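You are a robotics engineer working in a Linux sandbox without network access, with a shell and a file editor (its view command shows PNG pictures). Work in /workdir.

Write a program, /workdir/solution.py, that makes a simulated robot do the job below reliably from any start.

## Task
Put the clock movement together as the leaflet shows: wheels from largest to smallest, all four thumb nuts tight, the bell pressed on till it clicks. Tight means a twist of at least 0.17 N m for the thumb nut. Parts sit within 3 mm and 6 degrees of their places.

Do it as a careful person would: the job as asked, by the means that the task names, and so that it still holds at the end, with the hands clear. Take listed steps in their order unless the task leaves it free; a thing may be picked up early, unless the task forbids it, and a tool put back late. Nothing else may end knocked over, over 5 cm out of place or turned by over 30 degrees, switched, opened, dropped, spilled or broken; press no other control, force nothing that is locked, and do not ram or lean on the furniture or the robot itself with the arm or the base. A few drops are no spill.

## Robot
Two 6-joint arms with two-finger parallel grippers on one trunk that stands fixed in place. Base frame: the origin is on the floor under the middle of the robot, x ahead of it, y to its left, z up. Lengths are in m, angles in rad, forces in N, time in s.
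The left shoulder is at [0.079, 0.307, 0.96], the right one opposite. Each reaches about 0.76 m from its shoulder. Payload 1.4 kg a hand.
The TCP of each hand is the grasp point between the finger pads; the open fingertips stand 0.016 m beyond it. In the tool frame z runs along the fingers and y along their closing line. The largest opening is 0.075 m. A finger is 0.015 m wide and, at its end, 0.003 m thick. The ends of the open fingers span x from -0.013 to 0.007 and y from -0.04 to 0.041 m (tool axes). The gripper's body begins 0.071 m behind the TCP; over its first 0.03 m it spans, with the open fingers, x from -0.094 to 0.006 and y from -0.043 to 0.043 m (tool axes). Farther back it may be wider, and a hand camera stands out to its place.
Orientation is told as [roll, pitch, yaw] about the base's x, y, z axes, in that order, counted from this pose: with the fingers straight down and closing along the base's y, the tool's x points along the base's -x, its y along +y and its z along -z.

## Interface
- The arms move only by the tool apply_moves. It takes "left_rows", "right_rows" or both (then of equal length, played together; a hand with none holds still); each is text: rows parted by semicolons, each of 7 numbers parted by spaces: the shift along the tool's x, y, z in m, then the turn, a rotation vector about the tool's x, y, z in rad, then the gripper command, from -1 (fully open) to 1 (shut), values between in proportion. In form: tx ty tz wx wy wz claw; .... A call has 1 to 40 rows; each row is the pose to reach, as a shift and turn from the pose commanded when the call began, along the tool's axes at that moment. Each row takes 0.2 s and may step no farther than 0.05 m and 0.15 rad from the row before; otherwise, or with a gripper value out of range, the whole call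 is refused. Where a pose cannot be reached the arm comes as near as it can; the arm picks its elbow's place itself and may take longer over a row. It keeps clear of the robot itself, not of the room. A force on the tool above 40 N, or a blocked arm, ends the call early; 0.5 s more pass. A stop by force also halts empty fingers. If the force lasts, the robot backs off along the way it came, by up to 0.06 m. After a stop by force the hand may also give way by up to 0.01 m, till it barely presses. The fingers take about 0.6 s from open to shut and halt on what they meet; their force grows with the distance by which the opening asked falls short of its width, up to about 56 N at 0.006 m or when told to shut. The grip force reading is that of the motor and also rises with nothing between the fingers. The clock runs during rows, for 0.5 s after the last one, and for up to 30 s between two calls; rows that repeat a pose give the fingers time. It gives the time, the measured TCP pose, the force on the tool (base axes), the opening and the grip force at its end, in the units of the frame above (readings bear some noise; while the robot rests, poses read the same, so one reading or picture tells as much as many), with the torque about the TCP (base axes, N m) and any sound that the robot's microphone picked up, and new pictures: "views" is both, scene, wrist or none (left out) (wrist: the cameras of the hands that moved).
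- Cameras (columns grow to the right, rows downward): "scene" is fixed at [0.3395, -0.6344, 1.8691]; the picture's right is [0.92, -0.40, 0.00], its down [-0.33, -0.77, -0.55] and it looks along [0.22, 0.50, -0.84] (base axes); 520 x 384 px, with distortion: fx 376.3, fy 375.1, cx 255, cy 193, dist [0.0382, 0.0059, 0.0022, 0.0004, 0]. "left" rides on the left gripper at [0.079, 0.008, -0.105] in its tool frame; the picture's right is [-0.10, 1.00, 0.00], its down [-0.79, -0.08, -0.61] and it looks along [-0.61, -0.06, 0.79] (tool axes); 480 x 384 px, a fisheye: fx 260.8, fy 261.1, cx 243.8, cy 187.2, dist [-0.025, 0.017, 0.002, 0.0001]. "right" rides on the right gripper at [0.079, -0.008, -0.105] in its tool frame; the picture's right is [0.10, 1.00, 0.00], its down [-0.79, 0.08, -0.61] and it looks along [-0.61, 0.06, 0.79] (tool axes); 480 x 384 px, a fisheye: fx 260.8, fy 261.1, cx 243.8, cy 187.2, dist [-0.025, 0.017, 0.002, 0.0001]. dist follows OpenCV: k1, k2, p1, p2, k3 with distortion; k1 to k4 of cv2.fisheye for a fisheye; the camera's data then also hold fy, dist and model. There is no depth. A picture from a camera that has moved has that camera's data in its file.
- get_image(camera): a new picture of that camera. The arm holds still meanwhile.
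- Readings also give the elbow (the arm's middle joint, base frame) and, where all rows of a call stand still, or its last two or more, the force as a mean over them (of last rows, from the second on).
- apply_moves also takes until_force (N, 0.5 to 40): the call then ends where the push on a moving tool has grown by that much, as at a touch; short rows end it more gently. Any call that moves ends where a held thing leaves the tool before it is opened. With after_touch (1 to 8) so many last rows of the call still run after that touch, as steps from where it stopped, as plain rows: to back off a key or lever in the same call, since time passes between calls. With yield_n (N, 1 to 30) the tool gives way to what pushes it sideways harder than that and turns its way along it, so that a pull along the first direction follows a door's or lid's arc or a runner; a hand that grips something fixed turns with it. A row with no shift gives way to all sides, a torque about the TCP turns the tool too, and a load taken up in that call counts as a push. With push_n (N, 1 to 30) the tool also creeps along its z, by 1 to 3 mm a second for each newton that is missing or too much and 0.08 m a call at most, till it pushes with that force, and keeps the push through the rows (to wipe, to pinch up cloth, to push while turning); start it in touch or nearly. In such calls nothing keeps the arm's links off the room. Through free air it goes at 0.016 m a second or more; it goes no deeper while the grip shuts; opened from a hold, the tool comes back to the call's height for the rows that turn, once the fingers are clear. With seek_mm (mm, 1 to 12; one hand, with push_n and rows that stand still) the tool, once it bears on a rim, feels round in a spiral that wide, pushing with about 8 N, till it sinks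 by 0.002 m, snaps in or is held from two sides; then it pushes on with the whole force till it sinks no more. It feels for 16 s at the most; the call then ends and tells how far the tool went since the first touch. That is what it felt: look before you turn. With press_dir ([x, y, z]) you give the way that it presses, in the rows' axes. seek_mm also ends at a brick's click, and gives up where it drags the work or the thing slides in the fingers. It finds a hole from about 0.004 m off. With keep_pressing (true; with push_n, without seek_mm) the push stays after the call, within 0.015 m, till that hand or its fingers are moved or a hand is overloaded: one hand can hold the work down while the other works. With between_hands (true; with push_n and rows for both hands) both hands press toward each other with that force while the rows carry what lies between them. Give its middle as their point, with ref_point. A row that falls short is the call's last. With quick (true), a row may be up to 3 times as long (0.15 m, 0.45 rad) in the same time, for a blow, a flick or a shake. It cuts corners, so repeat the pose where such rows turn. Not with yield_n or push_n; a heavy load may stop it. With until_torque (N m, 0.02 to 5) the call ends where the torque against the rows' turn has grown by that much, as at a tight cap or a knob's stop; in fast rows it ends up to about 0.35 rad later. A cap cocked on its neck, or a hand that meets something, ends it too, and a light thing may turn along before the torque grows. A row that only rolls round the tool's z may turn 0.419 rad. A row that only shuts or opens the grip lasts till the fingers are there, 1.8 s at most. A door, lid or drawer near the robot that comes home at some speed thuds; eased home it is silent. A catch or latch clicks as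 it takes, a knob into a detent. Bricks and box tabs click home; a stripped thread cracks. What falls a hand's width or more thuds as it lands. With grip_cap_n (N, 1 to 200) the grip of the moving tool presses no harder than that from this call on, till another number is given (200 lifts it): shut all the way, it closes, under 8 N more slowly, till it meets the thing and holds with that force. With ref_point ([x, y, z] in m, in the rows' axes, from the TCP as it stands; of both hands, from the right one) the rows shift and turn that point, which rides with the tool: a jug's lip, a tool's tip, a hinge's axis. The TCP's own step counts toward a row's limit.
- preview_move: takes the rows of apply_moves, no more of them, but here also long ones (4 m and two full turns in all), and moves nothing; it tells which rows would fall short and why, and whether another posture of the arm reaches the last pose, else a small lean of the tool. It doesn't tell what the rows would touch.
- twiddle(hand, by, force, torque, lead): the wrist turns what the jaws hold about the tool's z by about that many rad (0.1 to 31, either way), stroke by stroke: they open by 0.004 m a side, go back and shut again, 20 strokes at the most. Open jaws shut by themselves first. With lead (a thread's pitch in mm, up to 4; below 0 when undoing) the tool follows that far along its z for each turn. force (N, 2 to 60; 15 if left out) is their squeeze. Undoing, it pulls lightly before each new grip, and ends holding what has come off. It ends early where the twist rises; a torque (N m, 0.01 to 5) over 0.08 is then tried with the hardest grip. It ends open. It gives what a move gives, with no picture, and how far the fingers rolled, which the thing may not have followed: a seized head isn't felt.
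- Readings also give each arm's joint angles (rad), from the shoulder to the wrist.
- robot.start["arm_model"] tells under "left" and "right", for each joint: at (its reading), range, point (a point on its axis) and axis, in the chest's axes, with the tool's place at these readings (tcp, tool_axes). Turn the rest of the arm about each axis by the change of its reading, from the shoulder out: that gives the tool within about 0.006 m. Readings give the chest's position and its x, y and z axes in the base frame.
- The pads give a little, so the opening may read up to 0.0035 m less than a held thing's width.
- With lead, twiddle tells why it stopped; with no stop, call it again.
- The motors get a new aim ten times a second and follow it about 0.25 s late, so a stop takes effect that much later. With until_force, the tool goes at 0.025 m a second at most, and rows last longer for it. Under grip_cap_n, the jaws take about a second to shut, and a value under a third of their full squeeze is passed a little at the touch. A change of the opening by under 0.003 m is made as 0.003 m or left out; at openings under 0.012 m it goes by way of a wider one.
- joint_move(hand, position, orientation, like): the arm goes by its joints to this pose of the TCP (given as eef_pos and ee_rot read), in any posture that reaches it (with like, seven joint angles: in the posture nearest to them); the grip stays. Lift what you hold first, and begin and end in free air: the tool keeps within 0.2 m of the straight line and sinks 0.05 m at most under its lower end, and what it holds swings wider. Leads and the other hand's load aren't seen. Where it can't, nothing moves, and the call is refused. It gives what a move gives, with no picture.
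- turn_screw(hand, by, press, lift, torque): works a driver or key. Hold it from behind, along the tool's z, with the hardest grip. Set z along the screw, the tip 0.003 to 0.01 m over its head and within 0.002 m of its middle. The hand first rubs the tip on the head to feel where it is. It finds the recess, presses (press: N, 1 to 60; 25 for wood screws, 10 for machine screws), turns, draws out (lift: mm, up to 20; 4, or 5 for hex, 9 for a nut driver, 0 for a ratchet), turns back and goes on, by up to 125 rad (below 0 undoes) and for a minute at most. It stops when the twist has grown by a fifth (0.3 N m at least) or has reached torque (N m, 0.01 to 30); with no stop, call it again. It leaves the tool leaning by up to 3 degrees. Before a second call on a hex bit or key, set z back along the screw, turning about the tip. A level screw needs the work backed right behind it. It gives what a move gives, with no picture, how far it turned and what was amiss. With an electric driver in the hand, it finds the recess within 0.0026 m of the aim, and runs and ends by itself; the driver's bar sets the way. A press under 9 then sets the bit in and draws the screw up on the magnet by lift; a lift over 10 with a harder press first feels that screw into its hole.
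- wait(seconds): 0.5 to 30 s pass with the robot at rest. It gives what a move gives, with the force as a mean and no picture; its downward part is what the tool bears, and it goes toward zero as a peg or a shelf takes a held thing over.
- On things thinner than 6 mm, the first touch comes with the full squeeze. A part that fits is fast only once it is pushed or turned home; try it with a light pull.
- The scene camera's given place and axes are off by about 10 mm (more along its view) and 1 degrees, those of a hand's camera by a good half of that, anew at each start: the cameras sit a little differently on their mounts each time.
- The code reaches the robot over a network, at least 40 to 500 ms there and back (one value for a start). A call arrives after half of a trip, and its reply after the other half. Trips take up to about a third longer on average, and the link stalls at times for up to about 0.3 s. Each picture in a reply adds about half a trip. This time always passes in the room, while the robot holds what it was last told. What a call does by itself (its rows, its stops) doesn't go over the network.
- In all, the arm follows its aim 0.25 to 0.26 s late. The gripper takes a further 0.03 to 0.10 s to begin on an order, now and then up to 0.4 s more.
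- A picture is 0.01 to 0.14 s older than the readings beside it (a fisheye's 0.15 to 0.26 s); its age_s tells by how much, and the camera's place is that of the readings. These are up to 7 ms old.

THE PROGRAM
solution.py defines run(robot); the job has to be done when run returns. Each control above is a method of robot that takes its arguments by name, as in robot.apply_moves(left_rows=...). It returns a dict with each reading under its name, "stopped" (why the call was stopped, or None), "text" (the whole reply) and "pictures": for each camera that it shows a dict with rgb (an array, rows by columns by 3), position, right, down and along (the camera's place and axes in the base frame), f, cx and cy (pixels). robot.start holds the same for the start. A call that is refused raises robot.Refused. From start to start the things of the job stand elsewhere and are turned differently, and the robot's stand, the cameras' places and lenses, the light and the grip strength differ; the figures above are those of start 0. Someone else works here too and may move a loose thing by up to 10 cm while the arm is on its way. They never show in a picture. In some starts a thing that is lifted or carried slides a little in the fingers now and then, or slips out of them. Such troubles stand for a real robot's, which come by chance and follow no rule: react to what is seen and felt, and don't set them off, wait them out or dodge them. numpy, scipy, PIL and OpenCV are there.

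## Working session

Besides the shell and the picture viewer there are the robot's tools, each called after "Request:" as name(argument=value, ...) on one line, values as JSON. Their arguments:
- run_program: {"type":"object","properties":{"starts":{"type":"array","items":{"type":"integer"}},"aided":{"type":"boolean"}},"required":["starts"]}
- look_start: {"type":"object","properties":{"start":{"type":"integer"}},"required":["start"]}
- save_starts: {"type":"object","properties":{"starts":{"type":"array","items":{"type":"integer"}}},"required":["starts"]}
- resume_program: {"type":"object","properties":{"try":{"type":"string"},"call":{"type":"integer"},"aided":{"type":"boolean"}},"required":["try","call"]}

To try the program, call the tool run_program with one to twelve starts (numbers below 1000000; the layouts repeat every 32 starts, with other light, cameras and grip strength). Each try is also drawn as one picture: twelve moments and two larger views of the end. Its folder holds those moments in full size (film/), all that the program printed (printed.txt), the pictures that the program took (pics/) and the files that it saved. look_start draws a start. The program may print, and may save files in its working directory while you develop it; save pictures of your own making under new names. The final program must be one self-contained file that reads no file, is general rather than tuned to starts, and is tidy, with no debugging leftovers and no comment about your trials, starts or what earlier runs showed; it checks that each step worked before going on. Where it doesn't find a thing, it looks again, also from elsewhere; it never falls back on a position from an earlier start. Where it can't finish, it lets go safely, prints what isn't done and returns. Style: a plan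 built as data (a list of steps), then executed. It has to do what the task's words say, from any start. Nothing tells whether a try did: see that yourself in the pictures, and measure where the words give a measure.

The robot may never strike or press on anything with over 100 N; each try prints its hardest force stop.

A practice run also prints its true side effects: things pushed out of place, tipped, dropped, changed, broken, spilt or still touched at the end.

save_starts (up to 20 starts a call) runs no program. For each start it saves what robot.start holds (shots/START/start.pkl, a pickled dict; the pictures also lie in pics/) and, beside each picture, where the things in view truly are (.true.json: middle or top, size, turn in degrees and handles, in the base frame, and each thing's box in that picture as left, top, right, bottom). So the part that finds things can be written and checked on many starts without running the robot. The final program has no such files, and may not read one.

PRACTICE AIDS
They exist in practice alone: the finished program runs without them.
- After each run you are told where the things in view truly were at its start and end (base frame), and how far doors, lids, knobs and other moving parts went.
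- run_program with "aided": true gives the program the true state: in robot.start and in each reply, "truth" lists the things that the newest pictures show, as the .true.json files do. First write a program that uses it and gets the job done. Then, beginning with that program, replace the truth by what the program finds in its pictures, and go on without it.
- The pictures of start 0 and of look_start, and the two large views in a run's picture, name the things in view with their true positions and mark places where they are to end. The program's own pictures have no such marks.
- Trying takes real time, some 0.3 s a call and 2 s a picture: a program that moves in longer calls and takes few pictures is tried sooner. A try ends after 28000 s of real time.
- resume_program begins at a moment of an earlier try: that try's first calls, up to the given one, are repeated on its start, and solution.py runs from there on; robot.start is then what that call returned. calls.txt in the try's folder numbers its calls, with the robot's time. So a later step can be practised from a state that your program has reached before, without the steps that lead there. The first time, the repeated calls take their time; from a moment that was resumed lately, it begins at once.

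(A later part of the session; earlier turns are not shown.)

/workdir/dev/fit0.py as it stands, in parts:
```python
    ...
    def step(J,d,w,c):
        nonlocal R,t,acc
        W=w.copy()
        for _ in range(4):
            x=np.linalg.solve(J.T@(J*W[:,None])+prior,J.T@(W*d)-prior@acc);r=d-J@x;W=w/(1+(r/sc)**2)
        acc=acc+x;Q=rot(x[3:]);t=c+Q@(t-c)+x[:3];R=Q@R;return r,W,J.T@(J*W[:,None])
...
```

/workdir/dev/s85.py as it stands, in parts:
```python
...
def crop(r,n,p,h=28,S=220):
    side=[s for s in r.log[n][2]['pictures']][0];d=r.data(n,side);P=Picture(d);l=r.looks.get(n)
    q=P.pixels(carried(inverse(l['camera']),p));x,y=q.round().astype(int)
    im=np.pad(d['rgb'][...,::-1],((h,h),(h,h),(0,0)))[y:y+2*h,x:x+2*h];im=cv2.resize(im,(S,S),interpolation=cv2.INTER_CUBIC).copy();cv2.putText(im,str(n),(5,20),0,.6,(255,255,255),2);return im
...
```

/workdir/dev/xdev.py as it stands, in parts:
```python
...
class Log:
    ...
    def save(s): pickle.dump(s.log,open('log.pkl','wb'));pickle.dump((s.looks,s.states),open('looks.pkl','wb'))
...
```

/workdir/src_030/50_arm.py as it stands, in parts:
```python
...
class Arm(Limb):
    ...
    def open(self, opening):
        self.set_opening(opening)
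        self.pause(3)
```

View /workdir/tmp/a.png

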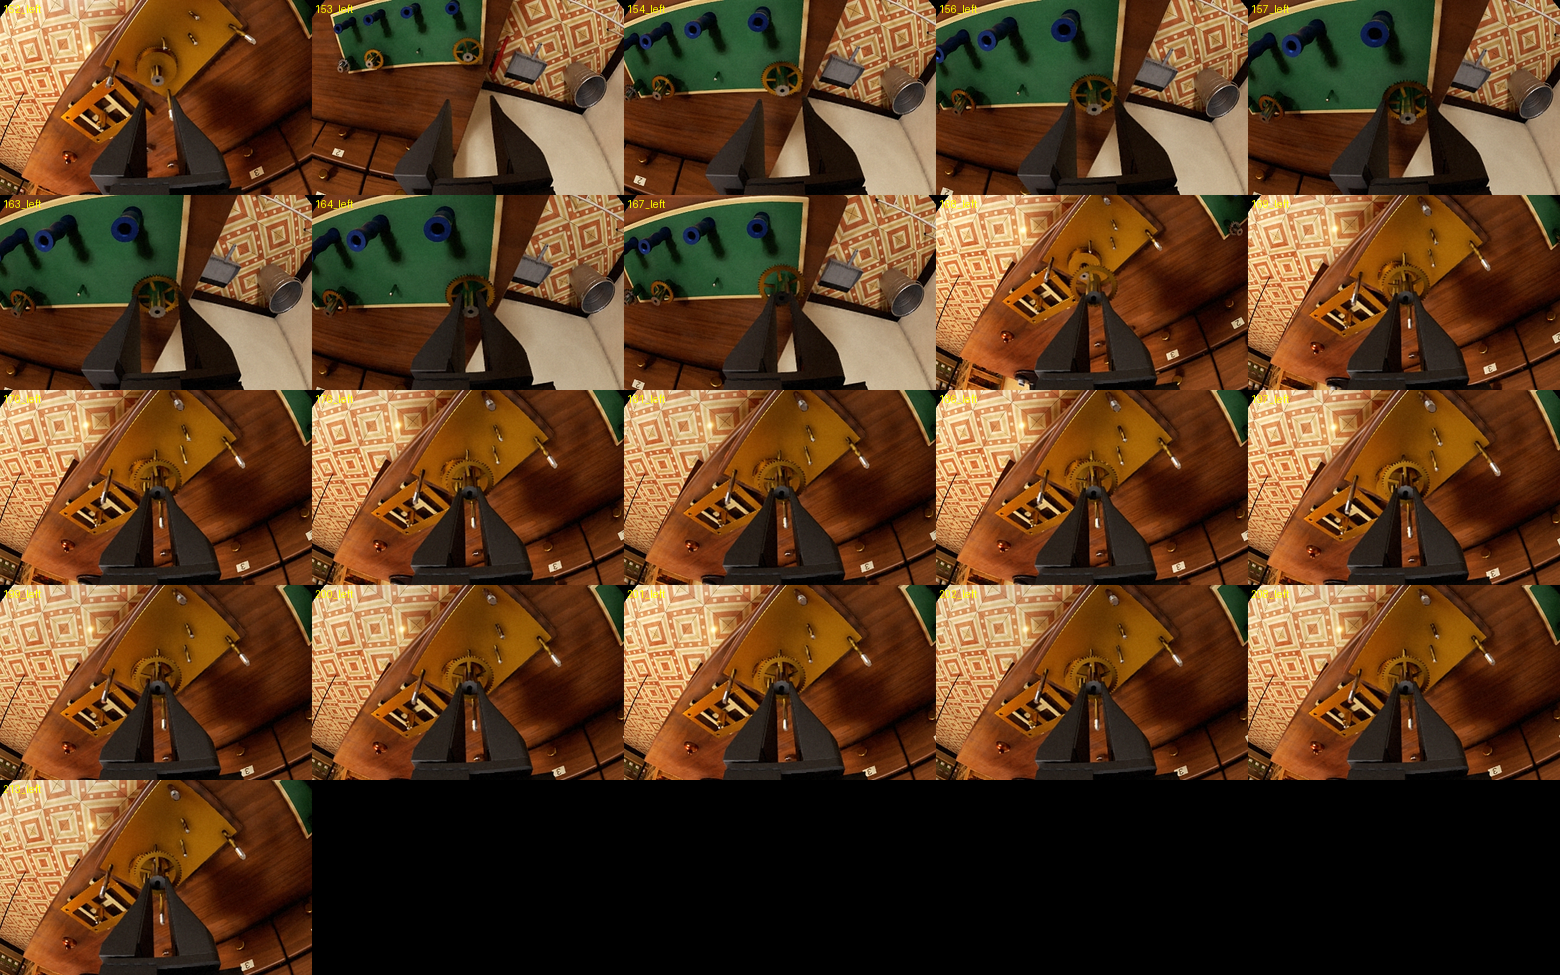

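View /workdir/tmp/b.png

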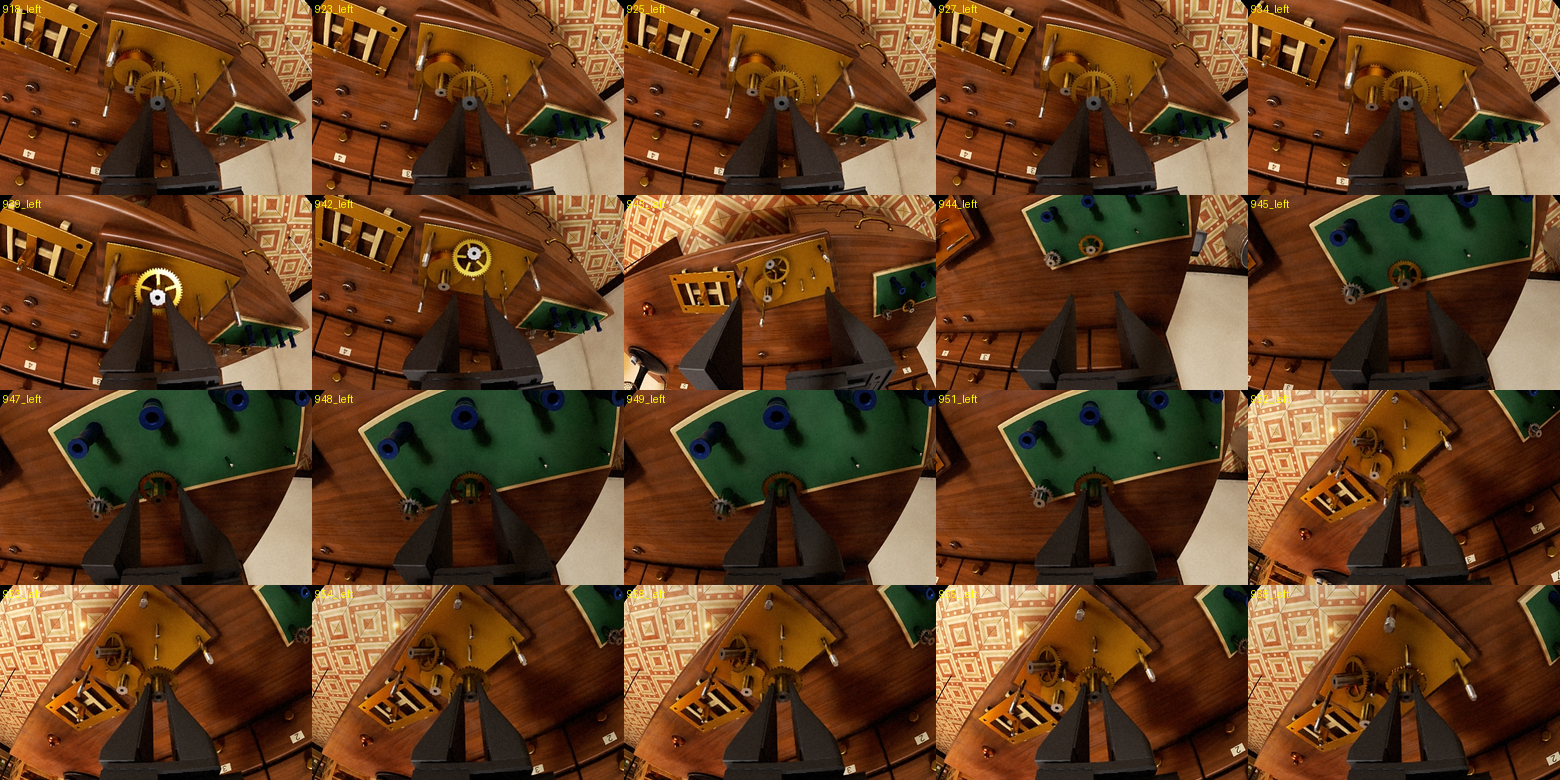

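```bash
cd /workdir/dev; cat mk.sh build.sh; cat xdev*.py; cat rl.py rp.py; cat ../src/50_arm.py
```

```text
#!/bin/bash
cd /workdir/dev; ./build.sh; cat core.py xdev.py "$@" > ../solution.py; cd ../tmp; python -m py_compile ../solution.py
#!/bin/bash
cd /workdir/src; cat [0-9]*.py > ../dev/core.py
import pickle,time,traceback
np.set_printoptions(precision=1,suppress=True,linewidth=220)
LOGF=open('log.txt','w');G={}
def say(*a): print(*a,file=LOGF,flush=True)
NM={'back plate':'clock back plate','front plate':'clock front plate','bell':'copper bell','pillar':'blued pillar','board':'green baize board'}
class Log:
    def __init__(s,robot):
        s.r=robot;s.start=robot.start;s.Refused=robot.Refused;s.log=[('start',{},s.slim(robot.start))];s.T=robot.start.get('truth',[]);s.looks=[];s.states=[];s.t=0;s.P=None
    def slim(s,o):
        o=dict(o);o.pop('text',None)
        if o.get('pictures'): o['pictures']={k:{a:b for a,b in v.items() if a!='rgb'} for k,v in o['pictures'].items()}
        return o
    def __getattr__(s,n):
        f=getattr(s.r,n)
        def g(**k):
            out=f(**k);s.log.append((n,k,s.slim(out)));s.t=out.get('time',s.t)
            if out.get('pictures'): s.T=out.get('truth',[])
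            for t in s.T:
                if t['name']=='clock back plate': s.P=t
            if out.get('stopped') or out.get('heard'): say('  !!',len(s.log)-1,n,out.get('stopped'),out.get('heard'))
            return out
        return g
    def save(s): pickle.dump(s.log,open('log.pkl','wb'));pickle.dump((s.looks,s.states),open('looks.pkl','wb'))
def N(): return len(G['r'].log)-1
def true(th):
    L=[t for t in G['r'].T if t['name']==NM.get(th.name,th.name) and 'centre' in t]
    return min(L,key=lambda t:np.linalg.norm(th.place+UP*.01-t['centre'])) if L else None
def tr(th):
    t=true(th);P=G['r'].P
    if not t or not P or 'foot_top_z' not in t: return ''
    rel=spin(-UP*P['yaw']*DEG)@(np.array([*t['centre'][:2],t['foot_top_z'][0]])-[*P['centre'][:2],BENCH])/MM
    return 'true %s tilt %s yaw %s est %s'%(rel.round(),t['tilt'],t['yaw'],carried(inverse(G['job'].plate.pose),th.place)/MM)
def short(t): return (t.name[0]+t.name.split()[-1][0]+t.name[6:7]).strip()
def hook(cls,name,before=None,after=None):
    raw=cls.__dict__[name];f=raw.__func__ if isinstance(raw,staticmethod) else raw
    def g(*a,**k):
        if before: before(*a,**k)
        out=f(*a,**k)
        if after: after(out,*a,**k)
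        return out
    setattr(cls,name,staticmethod(g) if isinstance(raw,staticmethod) else g)
def S(s): return '%s t%.0f take%.0f give%.0f c%.1f'%(s.arm.side,s.tilt/DEG,s.take/DEG,s.give/DEG,s.cost)
def looked(lk,job,arm,*a,**k):
    say('    look',N(),arm.side[0],' '.join('%s:%.0f%s'%(short(t),f.score*100,'' if f.good else '-') for t,f in lk.fits.items()),'play',step_between(np.eye(4),arm.play.value)[:3]/MM,tr(arm.held) if arm.held else '')
    G['r'].looks.append(dict(n=N(),side=arm.side,mount=arm.mount.value,opening=arm.opening,camera=arm.camera,tool=arm.pose,held=job.things.index(arm.held) if arm.held else None,offsets=arm.offsets.value,closed=job.plate.shape is MOVEMENT,
        things=[(t.name,t.pose,t.known,(lk.fits[t].score,lk.fits[t].pose) if t in lk.fits else None) for t in job.things],tilts=[getattr(t.shape,'tilt',None) for t in job.things]))
hook(Handler,'look',after=looked)
hook(Handler,'pick',lambda j,th,s:say('  PICK',N(),th.name,S(s),th.place/MM),lambda o,j,th,s:say('  picked',N(),'open %.1f'%(s.arm.opening/MM),'pinch',carried(th.local.value,UP*th.pinch)/MM,tr(th)))
hook(Handler,'centre',after=lambda o,j,arm,th,spot,*a:say('   centre',N(),(arm.pinch-carried(th.pose,spot))/MM))
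hook(Handler,'take_aim',after=lambda o,j,arm,goal,h:say('   aim',N(),j.miss(arm,arm.joints,goal())/MM))
hook(Handler,'sink',after=lambda o,j,arm,level,depth:say('   SINK',N(),'%.1f'%((arm.held.place[2]-level)/MM),'F',arm.force))
hook(Handler,'put_over',after=lambda o,j,arm,f,h:say('  over',N(),j.off_seat(f)/MM,'seat',f.seat[:3,3]/MM,tr(f.thing)))
hook(Handler,'lower',after=lambda o,j,arm,f,h:say('  lowered',N(),j.off_seat(f)/MM,'F',arm.force,'open %.1f'%(arm.opening/MM),tr(f.thing)))
hook(Handler,'set_down',lambda j,arm,g,h:say('  SETDOWN',N(),g[:3,3]/MM))
hook(Assembler,'mount',after=lambda o,j,f:say('  MOUNTED',N(),j.off_seat(f)/MM,tr(f.thing)))
hook(Assembler,'run_down',lambda j,s,*a:say('  RUN',N(),S(s)),lambda o,j,s,nut,most,idle:say('  ran',N(),'%.2f turns'%(o/6.283),'idle',(np.array(idle)*100).round(),tr(nut)))
hook(Assembler,'follow_nut',lambda j,nut,a:say('   stroke',N(),'%.0f'%(a/DEG),'twists',(np.array(G.pop('tw',[]))*100).round(),'open',[round(x.opening/MM,1) for x in j.arms if not x.parked],tr(nut)))
hook(Assembler,'tighten',after=lambda o,j,s,nut,idle:say('  TIGHT' if o else '  loose',N(),'idle %.2f'%idle,tr(nut),G['r'].P and (G['r'].P['centre'],G['r'].P['yaw'])))
hook(Slider,'plan_slide',after=lambda o,j,f,p,*a:say('  slideplan',N(),np.array(p),'%.0f'%o[0],''.join(str(x[0]) for x in o[1]),j.plate_state()[0]/[MM,MM,DEG],G['r'].P and (G['r'].P['centre'],G['r'].P['yaw'])))
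hook(Slider,'pull',after=lambda o,j,s,stud,spots:say('  pulled',N(),o,S(s),(s.arm.pinch-spots[-1])/MM,'F',s.arm.force,G['r'].P and G['r'].P['tilt']))
def tw(th):
    t=true(th);return 'true %s tilt %s'%(np.array(t['centre'])/MM,t['tilt']) if t else ''
def es(th): return 'est %s tilt %.0f yaw %.0f'%(th.place/MM,getattr(th.shape,'tilt',0)/DEG,yaw_of(th.pose)/DEG)
hook(Bench,'look_for',lambda j,th:say('  LOOKFOR',N(),th.name),lambda o,j,th:say('  FOUND',N(),es(th),tw(th)))
hook(Finder,'find_fallen',after=lambda o,j,th,looks:say('  fallen?',N(),len(looks),o,es(th)))
hook(Righter,'roll_over',lambda j,th:say('  ROLL',N(),es(th),tw(th)),lambda o,j,th:say('  rolled',N(),es(th),tw(th)))
hook(Finder,'take_stock',after=lambda o,j,looks:say('  stock',N(),' '.join('%s%s'%(short(t),(t.place[:2]/MM).round().astype(int) if t.known else '?') for t in j.things if t.bearer is None)))
_tw=Arm.twist.fget
def _twist(a): v=_tw(a);G.setdefault('tw',[]).append(v);return v
Arm.twist=property(_twist)
_bias=Arm.bias
def _b(a,f): say('   press',N(),'%.0f'%-f[2],a.force,a.pinch/MM);return _bias(a,f)
Arm.bias=_b
def print(*a,**k):
    if k: return __import__('builtins').print(*a,**k)
    say('PRINT',N(),*a);__import__('builtins').print(*a)
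ARM=('claw','parked','synced','aim','sag','sag_gain','studied','joints','opening')
def snapshot(job,plan):
    allt=G['all'];ix=lambda b:None if b is None else b.side if isinstance(b,Arm) else allt.index(b)
    return dict(n=N(),belief=job.belief.state(),things=[(ix(t.bearer),t.found) for t in allt],screwed=[t.screwed for t in allt],closed=job.plate.shape is MOVEMENT,arms=[{k:getattr(a,k) for k in ARM} for a in job.arms],fit=[(allt.index(f.thing),f.seat) for f in plan[1].details[0]])
def restore(job,plan,st):
    job.berth=BERTH
    allt=G['all'];job.belief.restore(st['belief'])
    for t,(b,f) in zip(allt,st['things']): t.bearer=None if b is None else getattr(job,b) if isinstance(b,str) else allt[b];t.found=f
    for a,d in zip(job.arms,st['arms']): a.__dict__.update(d)
    for t,v in zip(allt,st.get("screwed",[])): t.screwed=v;t.fast=v>1.5
    for f,(k,seat) in zip(plan[1].details[0],st['fit']): f.thing=allt[k];f.seat=seat
    if st['closed']: job.plate.shape=MOVEMENT;job.things[:]=[t for t in job.things if t not in (job.front,*job.wheels,*job.pillars)]
RESUME=None;SKIP=lambda step:False
_mp,_att,_run=make_plan,attempt,run
def make_plan(job):
    G['job']=job;G['all']=list(job.things);G['plan']=plan=_mp(job)
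    if RESUME: restore(job,plan,RESUME[1]);return [s for s in plan[RESUME[0]:] if not SKIP(s)]
    return [s for s in plan if not SKIP(s)]
def attempt(job,step,*a):
    k=[id(s) for s in G['plan']].index(id(step));say('STEP',k,N(),'t%.0f'%G['r'].t,'real%.0f'%(time.time()-G['t0']),step.words);G['r'].states.append((k,snapshot(job,G['plan'])));out=_att(job,step,*a);G['r'].save();return out
def run(robot):
    G['r']=r=Log(robot);G['t0']=time.time()
    if RESUME:
        for h in SHOULDER:
            if h not in r.start.get('pictures',{}): r.start.setdefault('pictures',{})[h]=r.get_image(camera=h)['pictures'][h]
    try: _run(r)
    except Exception: say('CRASH',traceback.format_exc());raise
    finally: r.save();say('END',N(),'t%.0f'%r.t,'real%.0f'%(time.time()-G['t0']))

_mo=Picture.mottle
def _m(p,pts): v=_mo(p,pts);say('  MOTTLE',N(),'%.2f'%v);return v
Picture.mottle=_m
"""helpers to replay looks of a full run"""
import pickle,json,cv2,numpy as np
from core import *
from viz import draw
from mont import mont
np.set_printoptions(precision=1,suppress=True,linewidth=200)
NM={'back plate':'clock back plate','front plate':'clock front plate','bell':'copper bell','pillar':'blued pillar','board':'green baize board'}
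SH={'chest':CHEST,'board':TRAY,'plate rest':REST,'back plate':BACK_PLATE,'front plate':FRONT_PLATE,'spring barrel':WHEELS[0],'large wheel':WHEELS[1],'middle wheel':WHEELS[2],'small wheel':WHEELS[3],'pillar':PILLAR,'thumb nut':NUT,'bell':BELL}
class R:
    def __init__(s,name):
        s.d='/workdir/runs/'+name;s.log=pickle.load(open(s.d+'/log.pkl','rb'));L,s.states=pickle.load(open(s.d+'/looks.pkl','rb'));s.looks={l['n']:l for l in L}
        import os
        if not os.path.isdir(s.d+'/pics'): return
        fs=sorted((f for f in os.listdir(s.d+'/pics') if f.endswith('.png') and 'scene' not in f and not f.startswith('000')),key=lambda f:(int(f.split('_')[0]),f))
        want=[(i,side) for i,c in enumerate(s.log) if i for side in sorted(c[2].get('pictures') or []) if side!='scene'];s.files=dict(zip(want,fs));assert all(k[1] in v for k,v in s.files.items()),'order'
    def truth(s,n): return s.log[n][2].get('truth',[])
    def data(s,n,side):
        d=dict(s.log[n][2]['pictures'][side]);d['rgb']=cv2.imread(f'{s.d}/pics/{s.files[n,side]}')[...,::-1];return d
    def pic(s,n):
        l=s.looks[n];P=Picture(s.data(n,l['side']));tc=inverse(l['mount'])
        for side in (1,-1):
            for part in FINGER_PARTS: P.cover(carried(tc,(part*MM+[0,l['opening']/2,0])*[1,side,1]))
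        P.blind[295:]=1;return P
    def shape(s,n,k):
        l=s.looks[n];nm=l['things'][k][0];return MOVEMENT if nm=='back plate' and l['closed'] else SH[nm]
    def screens(s,n,k):
        l=s.looks[n];C=l['camera'];p=l['things'][k][1][:3,3];far=np.linalg.norm(p-C[:3,3])
        return [(s.shape(n,j),inverse(C)@t[1]) for j,t in enumerate(l['things']) if j!=k and t[2] and np.linalg.norm(t[1][:3,3]-C[:3,3])<far+.1 and np.linalg.norm(t[1][:3,3]-p)<.25]
    def fit(s,n,k,sig=(1,1,1,1),P=None,shape=None):
        l=s.looks[n];P=P or s.pic(n);sh=shape or s.shape(n,k);sg=spread(*sig[:3],.01 if sh.round else sig[3])
        return P.fit(sh,inverse(l['camera'])@l['things'][k][1],np.diag(sg**2),s.screens(n,k))
"""replay the looks of a step through the present filter; compare held thing with the truth"""
from rl import *
import core,sys
class Fake:
    Refused=Exception
    def __init__(s,r):
        s.start=dict(r.log[0][2]);s.start['pictures']={k:dict(v) for k,v in s.start['pictures'].items()}
def setup(r,st):
    job=Assembler(Fake(r));allt=list(job.things);job.berth=BERTH;job.belief.restore(st['belief'])
    for t,(b,f) in zip(allt,st['things']): t.bearer=None if b is None else getattr(job,b) if isinstance(b,str) else allt[b];t.found=f
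    for a,d in zip(job.arms,st['arms']): a.__dict__.update(d)
    if st['closed']: job.plate.shape=core.MOVEMENT;job.things[:]=[t for t in job.things if t not in (job.front,*job.wheels,*job.pillars)]
    return job
def feed(r,job,n):
    l=r.looks[n];arm=getattr(job,l['side']);m=n
    while 'time' not in r.log[m][2] or l['side']+'_eef_pos' not in r.log[m][2]: m-=1
    o=dict(r.log[m][2]);o['pictures']={l['side']:r.data(n,l['side'])};arm.read(o);return arm
def rel(r,n,job,th):
    T=r.truth(n);P=[t for t in T if t['name']=='clock back plate'];L=[t for t in T if t['name']==NM.get(th.name,th.name)]
    if not P or not L: return None
    t=min(L,key=lambda t:np.linalg.norm(th.place+UP*.01-t['centre']));P=P[0]
    h={'thumb nut':.007,'pillar':.021,'bell':.014}.get(th.name,.02);mid=carried(th.pose,UP*h)
    PP=job.plate.pose;true=spin(-UP*P['yaw']*DEG)@(np.array(t['centre'])-[*P['centre'][:2],BENCH])
    return mid-carried(PP,true),t['tilt']
def episodes(r,steps):
    ends=[s['n'] for k,s in r.states[1:]]+[10**6]
    for (k,st),end in zip(r.states,ends):
        if k in steps: yield k,st,[n for n in r.looks if st['n']<n<=end]
def replay(r,k,st,ns,most=4):
    job=setup(r,st);out=[];held=0
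    first=[n for n in ns if r.looks[n]['held'] is not None][0];th=job.things[r.looks[first]['held']]
    for n in ns:
        arm=feed(r,job,n)
        if r.looks[n]['held'] is None:
            if held: break
            job.look(arm,th,th.doubt(3,.2,.1,1.5))
        else:
            if not held: job.take_over(arm,th);arm.held=th
            held+=1
            lk=job.look(arm,anew=True) if held<3 else job.look(arm,job.plate,job.plate.doubt(3,.2,.1,1.5))
            e=rel(r,n,job,th)
            if held>3 and e is not None and lk.saw(job.plate):
                u=unit(th.place-arm.camera[:3,3]);v=unit(np.cross(UP,u));out.append([e[0]@u/MM,e[0]@v/MM,e[0]@np.cross(u,v)/MM,e[1]-math.acos(min(1,th.pose[2,2]))/DEG,lk.fits[th].score*100,math.acos(-u[2])/DEG])
                if len(out)>=most: break
    return np.mean(out,0) if out else None
def report(names,steps=(12,13,14,15)):
    A=[]
    for nm in names:
        r=R(nm)
        for k,st,ns in episodes(r,steps):
            e=replay(r,k,st,ns)
            if e is not None: A.append(e)
    A=np.array(A);print('range',A[:,0],'rms',np.sqrt((A[:,:3]**2).mean(0)));return A
if __name__=='__main__':
    print(report(sys.argv[1:]))
# ---------------------------------------------------------------- moving an arm

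PINCH = np.array([-1.5, 0, 11.5]) * MM


def pinching(place, heading, tilt):
    """The tool pose that has the spot between the fingertips at this place."""
    return hand_pose(place, heading, tilt) @ pose(-PINCH)


def between(a, b, part):
    turn = Rotation.from_matrix(b[:3, :3] @ a[:3, :3].T).as_rotvec()
    return pose(a[:3, 3] + (b[:3, 3] - a[:3, 3]) * part, spin(turn * part) @ a[:3, :3])


def straight(a, b, stride=0.02):
    step = step_between(a, b)
    count = max(1, math.ceil(np.linalg.norm(step[:3]) / stride), math.ceil(np.linalg.norm(step[3:]) / 0.13))
    return [between(a, b, (k + 1) / count) for k in range(count)]


class Arm(Limb):
    """Moves are lists of joint angles as the robot reads them; tool poses are true ones."""
    TREMOR = np.array([11, 25, -25, 20, 20, 20]) / 1000
    WRIST_TREMOR = np.array([0, 0, 0, 17, 19, 17]) / 1000
    STIFFNESS = np.array([75, 78, 70, 10.5, 9, 4.5])

    def __init__(self, robot, belief, side):
        super().__init__(belief, side, robot.start)
        self.robot, self.claw, self.held, self.parked, self.synced = robot, -1.0, None, False, False
        self.aim, self.sag, self.sag_gain = self.joints, np.zeros(6), 1.0
        self.studied, self.sounds = False, []

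    @property
    def force(self):
        return np.array(self.reply[self.side + '_contact_force'])

    @property
    def grounded(self):
        return self.force[2] > 6.5

    @property
    def twist(self):
        """How hard the held thing resists a clockwise turn about the upright through the pinch."""
        lever = -self.pose[:3, :3] @ PINCH
        return self.reply[self.side + '_ft_torque'][2] + np.cross(lever, self.force)[2]

    @property
    def heading(self):
        return math.atan2(-self.pose[0, 1], self.pose[1, 1])

    @property
    def grip_tilt(self):
        """The hand's tilt at which the held thing stands upright."""
        return math.atan2(-self.held.local.value[0, 2], -self.held.local.value[2, 2])

    @property
    def pinch(self):
        return carried(self.pose, PINCH)

    @property
    def aimed(self):
        """Where the present aim would take the tool in free air."""
        return self.pose_at(self.aim - self.sag)

    def distance_to(self, place):
        return np.linalg.norm((place - SHOULDER[self.side])[:2])

    def heading_to(self, place):
        return math.atan2(place[1] - SHOULDER[self.side][1], place[0] - SHOULDER[self.side][0])

    def pose_at(self, joints):
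        return tool_pose(self.side, joints + self.offsets.value) @ self.play.value

    def joints_at(self, tool):
        return joints_for(self.side, tool @ inverse(self.play.value))[0] - self.offsets.value

    def aim_at(self, tool):
        return self.joints_at(tool) + self.sag

    def room(self, tool):
        """By how much the pose is within reach, in rad of the joint that is nearest to its end."""
        joints, spare = joints_for(self.side, tool)
        read = joints - self.offsets.value
        return min((read - JOINT_LOW).min(), (JOINT_HIGH - read).min(), read[2] - 0.58, spare * 30)

    def set_opening(self, opening):
        self.claw = float(np.clip(1 - opening / 0.0375, -1, 1))

    def send(self, aims, look=False, **options):
        """Plays the aims in as many calls as it takes; tells whether they ran to their end."""
        aims = [aim.clip(JOINT_LOW, JOINT_HIGH) for aim in aims]
        while aims:
            part, aims, start = aims[:40], aims[40:], tool_pose(self.side, self.aim)
            steps = [step_between(start, tool_pose(self.side, aim)) for aim in part]
            rows = ';'.join(' '.join(f'{value:.6f}' for value in (*step, self.claw)) for step in steps)
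            views = 'wrist' if look and not aims else 'none'
            self.read(self.robot.apply_moves(**{self.side + '_rows': rows}, views=views, **options))
            self.aim, self.parked = part[-1], False
            self.sounds.append(str(self.reply.get('heard') or ''))
            if self.reply['stopped']:
                self.aim, self.sag_gain, self.synced = self.joints + self.sag, 1.0, False
                return False
        return True

    def move(self, aims, look=False, **options):
        if not self.send(aims, look, **options):
            raise Trouble(f'the {self.side} arm was stopped ({self.reply["stopped"]})')

    def pause(self, rows, look=False):
        self.move([self.aim] * rows, look)

    def sync(self):
        """In free air: after a stop the robot's own aim is unknown, and a move by the joints sets it anew."""
        tool = tool_pose(self.side, self.joints + self.sag)
        self.aim, self.sag_gain = self.joints + self.sag, 1.0
        self.read(self.robot.joint_move(hand=self.side, position=list(tool[:3, 3]), like=self.reply[self.side + '_joint angles'],
                                        orientation=list(Rotation.from_matrix(tool[:3, :3] @ DOWN).as_euler('xyz'))))
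        self.synced = True

    def sweep(self, start, end, stride=0.035):
        count = 1
        while True:
            aims = [start + (end - start) * k / count for k in range(count + 1)]
            tools = [tool_pose(self.side, aim) for aim in aims]
            steps = np.array([step_between(a, b) for a, b in zip(tools, tools[1:])])
            excess = max(np.linalg.norm(steps[:, :3], axis=1).max() / stride, np.linalg.norm(steps[:, 3:], axis=1).max() / 0.12)
            if excess <= 1:
                return aims[1:]
            count = max(count + 1, int(count * excess))

    def through(self, tools, stride=0.035):
        """Aims that lead from the present one through these poses."""
        aims = [self.aim]
        for tool in tools:
            aims += self.sweep(aims[-1], self.aim_at(tool), stride)
        return aims[1:]

    def line(self, tool, stride=0.02):
        return self.through(straight(self.aimed, tool, stride))

    def raised(self, tool, height):
        """The pose lifted to a height; drawn toward the shoulder as far as the reach asks, and swung out as the wrist asks."""
        tool = shifted(tool, UP * max(0, height - tool[2, 3]))
        inward = unit((SHOULDER[self.side] - tool[:3, 3]) * [1, 1, 0])
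        for _ in range(80):
            _, _, elbow, pitch, _, _ = self.joints_at(tool)
            if pitch > JOINT_HIGH[3] - 0.08:
                tool = pose(tool[:3, 3], spin(np.cross(UP, inward) * 0.02) @ tool[:3, :3])
            elif elbow < 0.66:
                tool = shifted(tool, inward * 0.003)
            else:
                break
        return tool

    def lift(self, by, look=False):
        self.sag_gain = 1.0
        self.move(self.line(self.raised(self.pose, self.pose[2, 3] + by), 0.008), look)

    @staticmethod
    def tremor(aim, size, count=8):
        """A fading tremor frees the joints from their friction, so that they come to rest on their aim."""
        return [aim + size * (1 - k / count) * (-1) ** k for k in range(count + 1)]

    def settle(self, aims, look=True):
        self.move(aims + self.tremor(aims[-1], self.TREMOR), look)
        if abs(self.aim - self.joints).max() > 0.13:
            self.synced = False
            raise Trouble(f'the {self.side} arm does not follow its aim')
        self.sag = self.sag + self.sag_gain * (self.aim - self.joints - self.sag)
        self.sag_gain = max(0.35, self.sag_gain / 2)

    def trim(self, change):
        """Turns joints by a little; a tremor frees those of the wrist, and friction holds the others that are not to turn."""
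        aim = np.r_[self.aim[:3], (self.joints + self.sag)[3:]] + change
        self.move(self.tremor(aim, self.WRIST_TREMOR, 6))

    def nod(self, angle, look=False):
        """Lowers the tool by the shoulder alone: on that arc the other joints' friction cannot lead it astray."""
        aims = self.sweep(self.aim, self.aim + [0, angle, 0, 0, 0, 0], 0.003)
        self.move(aims + aims[-1:] * 2, look)

    @property
    def levers(self):
        """How each joint moves the fingertips."""
        return np.array([(carried(self.pose_at(self.joints + step), PINCH) - self.pinch) / 1e-4 for step in np.eye(6) * 1e-4])

    def creep(self, place):
        """Takes the fingertips the last millimetres: by the wrist, and by the shoulder step by step against its friction."""
        for _ in range(6):
            if np.linalg.norm(place - self.pinch) < 0.9 * MM or self.grounded and place[2] < self.pinch[2]:
                break
            shoulder, pitch, sway = np.linalg.solve(self.levers[[1, 3, 4]].T, place - self.pinch).clip(-0.03, 0.03)
            self.trim(np.array([0, shoulder, 0, pitch, sway, 0]))
        self.pause(1, True)

    def bias(self, force):
        """How far the soft joints' aims have to lie off for the fingertips to push with this force."""
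        return self.levers @ force / self.STIFFNESS

    def relax(self):
        self.move(self.sweep(self.aim, self.joints + self.sag, 0.01))

    def shut(self, look=False):
        self.claw = 1.0
        self.pause(5, look)

    def open(self, opening):
        self.set_opening(opening)
        self.pause(3)
```

```bash
cd /workdir/dev; cat > ../tmp/trunc.py <<'EOF'
SKIP=lambda step: any(w in step.words for w in ('front plate','screw thumb','bell'))
ATTEMPTS=2
EOF
./mk.sh ../tmp/trunc.py; tail -3 ../solution.py
```

```text
Picture.mottle=_m
SKIP=lambda step: any(w in step.words for w in ('front plate','screw thumb','bell'))
ATTEMPTS=2
```

Request:
run_program(starts=[3205,3209,3208], aided=true)

```text
start 3205: the program ran to its end; ended at 830 s after 301 calls; force stops 0; side effects: none; picture: runs/032_start3205/film.png
truly, at the start (base frame, m): clock back plate middle [0.534, -0.088, 0.803], turned -87.0 degrees; spring barrel middle [0.517, 0.206, 0.788], turned -75.0 degrees; large wheel middle [0.497, 0.28, 0.788], turned -75.0 degrees; middle wheel middle [0.535, 0.135, 0.788], turned -75.0 degrees; small wheel middle [0.551, 0.074, 0.788], turned -75.0 degrees; blued pillar middle [0.436, 0.243, 0.789], turned -75.0 degrees; blued pillar middle [0.451, 0.189, 0.789], turned -75.0 degrees; blued pillar middle [0.465, 0.135, 0.789], turned -75.0 degrees; blued pillar middle [0.479, 0.081, 0.789], turned -75.0 degrees; clock front plate middle [0.358, -0.178, 0.786], turned -86.0 degrees; thumb nut middle [0.37, -0.319, 0.767], turned -160.0 degrees; thumb nut middle [0.553, -0.276, 0.767], turned -99.0 degrees; thumb nut middle [0.39, -0.393, 0.767], turned 57.0 degrees; thumb nut middle [0.319, -0.067, 0.767], turned 43.0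 degrees; copper bell middle [0.458, -0.3, 0.774], turned 150.0 degrees; plate rest middle [0.358, -0.178, 0.765], turned -86.0 degrees
truly, at the end (base frame, m): clock back plate middle [0.424, -0.054, 0.803], turned -51.0 degrees; spring barrel middle [0.401, -0.027, 0.811], turned -113.0 degrees; large wheel middle [0.43, -0.044, 0.811], turned -103.0 degrees; middle wheel middle [0.429, -0.074, 0.811], turned -85.0 degrees; small wheel middle [0.454, -0.08, 0.811], turned -64.0 degrees; blued pillar middle [0.434, 0.245, 0.789], turned -75.0 degrees; blued pillar middle [0.448, 0.191, 0.789], turned -75.0 degrees; blued pillar middle [0.462, 0.137, 0.789], turned -75.0 degrees; blued pillar middle [0.476, 0.082, 0.789], turned -85.0 degrees; clock front plate middle [0.351, -0.183, 0.786], turned -79.0 degrees; thumb nut middle [0.37, -0.319, 0.767], turned -160.0 degrees; thumb nut middle [0.553, -0.276, 0.767], turned -99.0 degrees; thumb nut middle [0.39, -0.393, 0.767], turned 57.0 degrees; thumb nut middle [0.345, 0.106, 0.767], turned 67.0 degrees; copper bell middle [0.458, -0.3, 0.774], turned 150.0 degrees; plate rest middle [0.358, -0.179, 0.765], turned -86.0 degrees
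truly, parts that move: sewing drawer number six slides from 0 (shut) to 133 (open) mm: 0 at the start, 0 to 0 on the way, 0 at the end; sewing drawer number ten slides from 0 (shut) to 133 (open) mm: 0 at the start, 0 to 0 on the way, 0 at the end; sewing drawer number eight slides from 0 (shut) to 133 (open) mm: 0 at the start, 0 to 0 on the way, 0 at the end; sewing drawer number seven slides from 0 (shut) to 133 (open) mm: 0 at the start, 0 to 0 on the way, 0 at the end; sewing drawer number thirteen slides from 0 (shut) to 133 (open) mm: 0 at the start, 0 to 0 on the way, 0 at the end; sewing drawer number three slides from 0 (shut) to 133 (open) mm: 0 at the start, 0 to 0 on the way, 0 at the end; desk fan vanes turns from 0 (shut) to 180 (open) degrees: 0 at the start, 0 to 0 on the way, 0 at the end; top desk drawer slides from 0 (shut) to 351 (open) mm: 0 at the start, 0 to 0 on the way, 0 at the end
Trouble with "bring the back plate within reach": the left arm was stopped (stopped in row 5 (left hand): the held thing left the tool; the commanded pose is now the measured one)
Trouble with "put pillar 1 on its stud": the pillar is not where it was
Trouble with "put pillar 1 on its stud": the left arm was stopped (stopped in row 5 (left hand): the held thing left the tool; the commanded pose is now the measured one)
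Not done: put pillar 1 on its stud; put pillar 2 on its stud; put pillar 3 on its stud; put pillar 4 on its stud

start 3209: the program ran to its end; ended at 905 s after 392 calls; force stops 0; side effects: none; picture: runs/032_start3209/film.png
truly, at the start (base frame, m): clock back plate middle [0.594, 0.082, 0.803], turned 21.0 degrees; spring barrel middle [0.515, 0.372, 0.788], turned -75.0 degrees; large wheel middle [0.495, 0.446, 0.788], turned -75.0 degrees; middle wheel middle [0.533, 0.301, 0.788], turned -75.0 degrees; small wheel middle [0.549, 0.24, 0.788], turned -75.0 degrees; blued pillar middle [0.435, 0.41, 0.789], turned -75.0 degrees; blued pillar middle [0.449, 0.356, 0.789], turned -75.0 degrees; blued pillar middle [0.463, 0.301, 0.789], turned -75.0 degrees; blued pillar middle [0.477, 0.247, 0.789], turned -75.0 degrees; clock front plate middle [0.462, -0.137, 0.786], turned -99.0 degrees; thumb nut middle [0.59, -0.157, 0.767], turned -102.0 degrees; thumb nut middle [0.658, -0.237, 0.767], turned -90.0 degrees; thumb nut middle [0.686, -0.162, 0.767], turned 69.0 degrees; thumb nut middle [0.683, -0.059, 0.767], turned -173.0 degrees; copper bell middle [0.479, -0.339, 0.774], turned -68.0 degrees; green baize board middle [0.493, 0.337, 0.772], turned -75.0 degrees
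truly, at the end (base frame, m): clock back plate middle [0.446, 0.056, 0.803], turned 94.0 degrees; spring barrel middle [0.451, 0.02, 0.811], turned -116.0 degrees; large wheel middle [0.436, 0.051, 0.811], turned -130.0 degrees; middle wheel middle [0.455, 0.075, 0.811], turned 176.0 degrees; small wheel middle [0.437, 0.095, 0.811], turned -106.0 degrees; blued pillar middle [0.403, 0.113, 0.812], turned -121.0 degrees; blued pillar middle [0.411, -0.007, 0.812], turned -120.0 degrees; blued pillar middle [0.482, 0.119, 0.812], turned -94.0 degrees; blued pillar middle [0.491, -0.001, 0.812], turned -102.0 degrees; clock front plate middle [0.462, -0.137, 0.786], turned -99.0 degrees; thumb nut middle [0.59, -0.157, 0.767], turned -102.0 degrees; thumb nut middle [0.658, -0.237, 0.767], turned -90.0 degrees; thumb nut middle [0.686, -0.162, 0.767], turned 69.0 degrees; thumb nut middle [0.683, -0.059, 0.767], turned -173.0 degrees; copper bell middle [0.479, -0.339, 0.774], turned -68.0 degrees; green baize board middle [0.489, 0.338, 0.772], turned -75.0 degrees
truly, parts that move: sewing drawer number ten slides from 0 (shut) to 133 (open) mm: 0 at the start, 0 to 0 on the way, 0 at the end
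The clock movement is put together.

start 3208: the program ran to its end; ended at 766 s after 352 calls; force stops 0; side effects: none; picture: runs/032_start3208/film.png
truly, at the start (base frame, m): clock back plate middle [0.467, 0.027, 0.803], turned -149.0 degrees; spring barrel middle [0.548, 0.297, 0.788], turned -90.0 degrees; large wheel middle [0.548, 0.374, 0.788], turned -90.0 degrees; middle wheel middle [0.548, 0.224, 0.788], turned -90.0 degrees; small wheel middle [0.547, 0.161, 0.788], turned -90.0 degrees; blued pillar middle [0.48, 0.355, 0.789], turned -90.0 degrees; blued pillar middle [0.48, 0.299, 0.789], turned -90.0 degrees; blued pillar middle [0.48, 0.243, 0.789], turned -90.0 degrees; blued pillar middle [0.479, 0.187, 0.789], turned -90.0 degrees; clock front plate middle [0.44, -0.163, 0.786], turned -94.0 degrees; thumb nut middle [0.634, -0.119, 0.767], turned -10.0 degrees; thumb nut middle [0.46, -0.307, 0.767], turned -138.0 degrees; thumb nut middle [0.55, -0.251, 0.767], turned 73.0 degrees; thumb nut middle [0.607, -0.227, 0.767], turned -15.0 degrees; copper bell middle [0.577, -0.394, 0.774], turned -70.0 degrees; green baize board middle [0.518, 0.269, 0.772], turned -90.0 degrees
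truly, at the end (base frame, m): clock back plate middle [0.418, -0.018, 0.803], turned 179.0 degrees; spring barrel middle [0.454, -0.016, 0.811], turned -131.0 degrees; large wheel middle [0.422, -0.028, 0.811], turned -98.0 degrees; middle wheel middle [0.4, -0.008, 0.811], turned -124.0 degrees; small wheel middle [0.378, -0.024, 0.811], turned -50.0 degrees; blued pillar middle [0.357, -0.057, 0.812], turned -154.0 degrees; blued pillar middle [0.359, 0.023, 0.812], turned -135.0 degrees; blued pillar middle [0.479, 0.021, 0.812], turned -120.0 degrees; blued pillar middle [0.477, -0.059, 0.812], turned -115.0 degrees; clock front plate middle [0.44, -0.163, 0.786], turned -94.0 degrees; thumb nut middle [0.634, -0.119, 0.767], turned -10.0 degrees; thumb nut middle [0.46, -0.307, 0.767], turned -138.0 degrees; thumb nut middle [0.55, -0.251, 0.767], turned 73.0 degrees; thumb nut middle [0.607, -0.227, 0.767], turned -15.0 degrees; copper bell middle [0.577, -0.394, 0.774], turned -70.0 degrees; green baize board middle [0.512, 0.269, 0.772], turned -90.0 degrees
truly, parts that move: sewing drawer number ten slides from 0 (shut) to 133 (open) mm: 0 at the start, 0 to 0 on the way, 0 at the end; sewing drawer number three slides from 0 (shut) to 133 (open) mm: 0 at the start, 0 to 0 on the way, 0 at the end; sewing drawer number one slides from 0 (shut) to 133 (open) mm: 0 at the start, 0 to 0 on the way, 0 at the end; top desk drawer slides from 0 (shut) to 351 (open) mm: 0 at the start, 0 to 0 on the way, 0 at the end
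The clock movement is put together.
```

```bash
cd /workdir; cat > dev/zoom.py <<'EOF'
import sys, os
from PIL import Image, ImageDraw
import numpy as np
run, out, box, cols = sys.argv[1], sys.argv[2], tuple(map(int, sys.argv[3].split(','))), int(sys.argv[4])
d = f'/workdir/runs/{run}/pics'
allf = {int(f.split('_')[0]): f for f in os.listdir(d) if f.endswith('.png')}
ns = [min(allf, key=lambda m: abs(m - int(n))) for n in sys.argv[5:]]
W = 1560 // cols; H = W * (box[3] - box[1]) // (box[2] - box[0])
sheet = Image.new('RGB', (W * cols, H * ((len(ns) + cols - 1) // cols)))
for k, n in enumerate(ns):
    a = np.asarray(Image.open(f'{d}/{allf[n]}').convert('RGB').crop(box).resize((W, H), Image.BICUBIC)) / 255.
    im = Image.fromarray((a ** 0.7 * 255).astype(np.uint8))
    ImageDraw.Draw(im).text((3, 3), allf[n][:-4], fill=(0, 255, 255))
    sheet.paste(im, (k % cols * W, k // cols * H))
sheet.save(out)
EOF
python dev/zoom.py 031_start3209 tmp/a.png 180,70,310,200 5 163 164 167 168 169 170 176 181 183 190 357 500 560 760 853 927 934 939 942 943
grep -n -A45 "put the large wheel" runs/032_start3209/log.txt | cut -c1-200 | head -60
```

```text
141:STEP 4 184 t495 real776 put the large wheel on its pin
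142-  PICK 184 large wheel left t8 take18 give-35 c2.1 [495.9 438.3 769.5]
143-    look 185 l bb:90 lww:74 mw:77 sww:81 pp:84 pp:80 pp:81 pp:68 play [-2.3 -0.9 -0.7] 
144-    look 186 l bb:92 lww:70 mw:70 sww:71 pp:76 pp:65 pp:73 play [-0.7  0.  -0.7] 
145-    look 187 l bb:92 lww:70 mw:63 pp:71 pp:69 pp:77 play [-0.3 -0.5 -0.8] 
146-    look 188 l bb:92 lww:67 mw:64 pp:74 pp:68 pp:74 play [-0.1 -0.9 -0.8] 
147-   centre 188 [1. 0. 1.]
148-    look 189 l bb:92 mw:67 lww:73 pp:80 pp:69 pp:73 play [-0.1 -0.7 -0.4] true [387. -75.   8.] tilt 0 yaw -76.0 est [386.3 -75.2   7.6]
149-    look 191 l bb:93 mw:68 sww:76 lww:63 pp:76 pp:61 pp:74 play [-0.6  0.3  0.6] true [386. -71.  38.] tilt 2 yaw -76.0 est [385.1 -70.9  37.7]
150-  picked 191 open 12.7 pinch [-1.   0.1 13.7] true [386. -71.  38.] tilt 2 yaw -76.0 est [385.1 -70.9  37.7]
151-    look 192 l bpl:78 fpp:66 sww:74 sb:58 lww:54 pp:71 mw:83 play [ 0.3  1.2 -0.4] true [ -3.   8. 121.] tilt 4 yaw -128.0 est [ -3.7   6.  123.1]
152-    look 193 l bpl:73 fpp:70 lww:48 sww:71 sb:46- play [ 1.   1.  -0.5] true [-5.  8. 79.] tilt 5 yaw -128.0 est [-6.3  6.9 80.4]
153-    look 194 l bpl:73 fpp:71 lww:45- sww:68 sb:48 pp:81 play [ 0.8  0.4 -0.5] true [-4. 10. 73.] tilt 4 yaw -128.0 est [-5.1  8.6 75. ]
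154-    look 199 l bpl:74 fpp:71 lww:44- sb:35- sww:66 play [ 0.6  0.8 -0.5] true [-6.  8. 74.] tilt 5 yaw -128.0 est [-7.   6.7 75. ]
155-    look 204 l bpl:74 fpp:72 lww:49 sb:41- sww:71 play [ 0.7  0.6 -0.3] true [-6.  9. 73.] tilt 5 yaw -128.0 est [-7.1  8.  74.1]
156-    look 209 l bpl:74 fpp:73 lww:49 sww:65 sb:46- play [ 0.6 -0.  -0.5] true [-6.  9. 73.] tilt 4 yaw -128.0 est [-6.8  7.8 74.8]
157-   aim 209 [ 0.1 -0.9  0. ]
158-   SINK 214 -8.3 F [-1.2  0.7  0.1]
159-    look 215 l bpl:72 fpp:72 lww:41- play [ 0.4 -0.5 -0.8] true [-4. 11. 56.] tilt 2 yaw -128.0 est [-4.2 11.  57.2]
160-  over 215 [ 0.1  0.4 26.2] seat [-4.3 10.6 31. ] true [-4. 11. 56.] tilt 2 yaw -128.0 est [-4.2 11.  57.2]
161-    look 219 l bpl:68 fpp:62 lww:47- play [ 1.2 -0.5 -1.3] true [-4. 10. 31.] tilt 2 yaw -130.0 est [-5.2 10.2 31.3]
162-  lowered 219 [-0.9 -0.4  0.3] F [0.1 0.5 5.4] open 12.7 true [-4. 10. 31.] tilt 2 yaw -130.0 est [-5.2 10.2 31.3]
163-    look 222 l fpp:67 bpl:72 lww:54 sb:42- sww:75 pp:77 play [0.2 0.5 0.9] 
164-  MOUNTED 222 [-0.5 -0.4  1.6] true [-4. 10. 31.] tilt 0 yaw -130.0 est [-4.9 10.2 32.6]
165-STEP 5 222 t568 real869 put the middle wheel on its pin
166-  PICK 222 middle wheel left t8 take-1 give-111 c4.3 [527.9 291.9 768.4]
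167-    look 223 l bb:92 bpl:63 mw:84 sww:73 pp:79 lww:56 play [-2.5 -1.1 -0.3] 
168-    look 224 l bb:92 mw:70 sww:68 pp:78 pp:71 pp:67 play [-0.6  0.1 -0. ] 
169-    look 225 l bb:90 mw:53 sww:70 pp:78 pp:77 play [ 0.  -0.2 -0.1] 
170-    look 226 l bb:91 mw:52 sww:57 pp:71 pp:69 pp:75 play [-0.2 -0.1 -0.3] 
171-   centre 226 [ 0.5  0.1 -1.2]
172-    look 227 l bb:92 sww:60 pp:72 mw:58 pp:67 pp:73 play [ 0.   0.1 -0. ] true [ 239. -103.    8.] tilt 0 yaw -75.0 est [ 239.1 -101.4    6.5]
173-    look 229 l bb:93 sww:73 pp:75 mw:55 pp:77 pp:68 play [-0.4  0.   0.5] true [240. -98.  41.] tilt 2 yaw -75.0 est [239.3 -96.4  40.8]
174-  picked 229 open 12.3 pinch [-0.6  0.   9.3] true [240. -98.  41.] tilt 2 yaw -75.0 est [239.3 -96.4  40.8]
175-    look 230 l bpl:67 fpp:61 lww:61 tnn:46 mw:49 play [1.6 0.4 0.1] true [ 19. -12. 120.] tilt 3 yaw 175.0 est [ 20.6 -15.3 122.3]
176-    look 231 l bpl:62 fpp:62 tnn:55 mw:43- tnn:52 lww:53 play [ 0.2 -0.5 -0.2] true [ 15. -11.  80.] tilt 3 yaw 175.0 est [ 15.4 -12.6  83.3]
177-    look 232 l bpl:58 fpp:61 tnn:64 mw:44- tnn:67 lww:50 play [-0.3 -0.4 -0.3] true [ 15. -11.  74.] tilt 2 yaw 174.0 est [ 15.4 -12.3  76.9]
178-    look 234 l bpl:66 fpp:55 tnn:21- mw:44- tnn:53 lww:35- play [-0.1 -1.2  0.4] true [ 15. -11.  73.] tilt 3 yaw 174.0 est [ 15.7 -12.5  76.1]
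179-    look 236 l bpl:66 fpp:52 tnn:41- mw:45- tnn:28- lww:32- play [ 0.4 -1.3  0.5] true [ 15. -12.  74.] tilt 3 yaw 174.0 est [ 16.  -12.9  77. ]
180-   aim 236 [ 0.1 -0.5  0. ]
181-   SINK 241 -9.9 F [-2.2  1.1  0. ]
182-    look 242 l bpl:57 fpp:53 mw:49 tnn:24- tnn:29- tnn:22- play [ 0.5 -0.5  0.6] true [18. -9. 52.] tilt 2 yaw 175.0 est [18.9 -9.3 54.3]
183-  over 242 [ 0.6  0.4 23.3] seat [18.2 -9.7 31. ] true [18. -9. 52.] tilt 2 yaw 175.0 est [18.9 -9.3 54.3]
184-    look 245 l bpl:62 fpp:53 mw:62 tnn:23- tnn:47 play [ 0.5 -0.6  0.2] true [ 18. -10.  31.] tilt 0 yaw 176.0 est [ 18.6 -10.1  32.4]
185-  lowered 245 [ 0.3 -0.4  1.4] F [ 0.8 -0.1  3. ] open 12.3 true [ 18. -10.  31.] tilt 0 yaw 176.0 est [ 18.6 -10.1  32.4]
186-    look 248 l bpl:58 fpp:63 mw:64 lww:65 tnn:43 tnn:18- sb:36- play [ 0.1 -0.9  1.1] 
```

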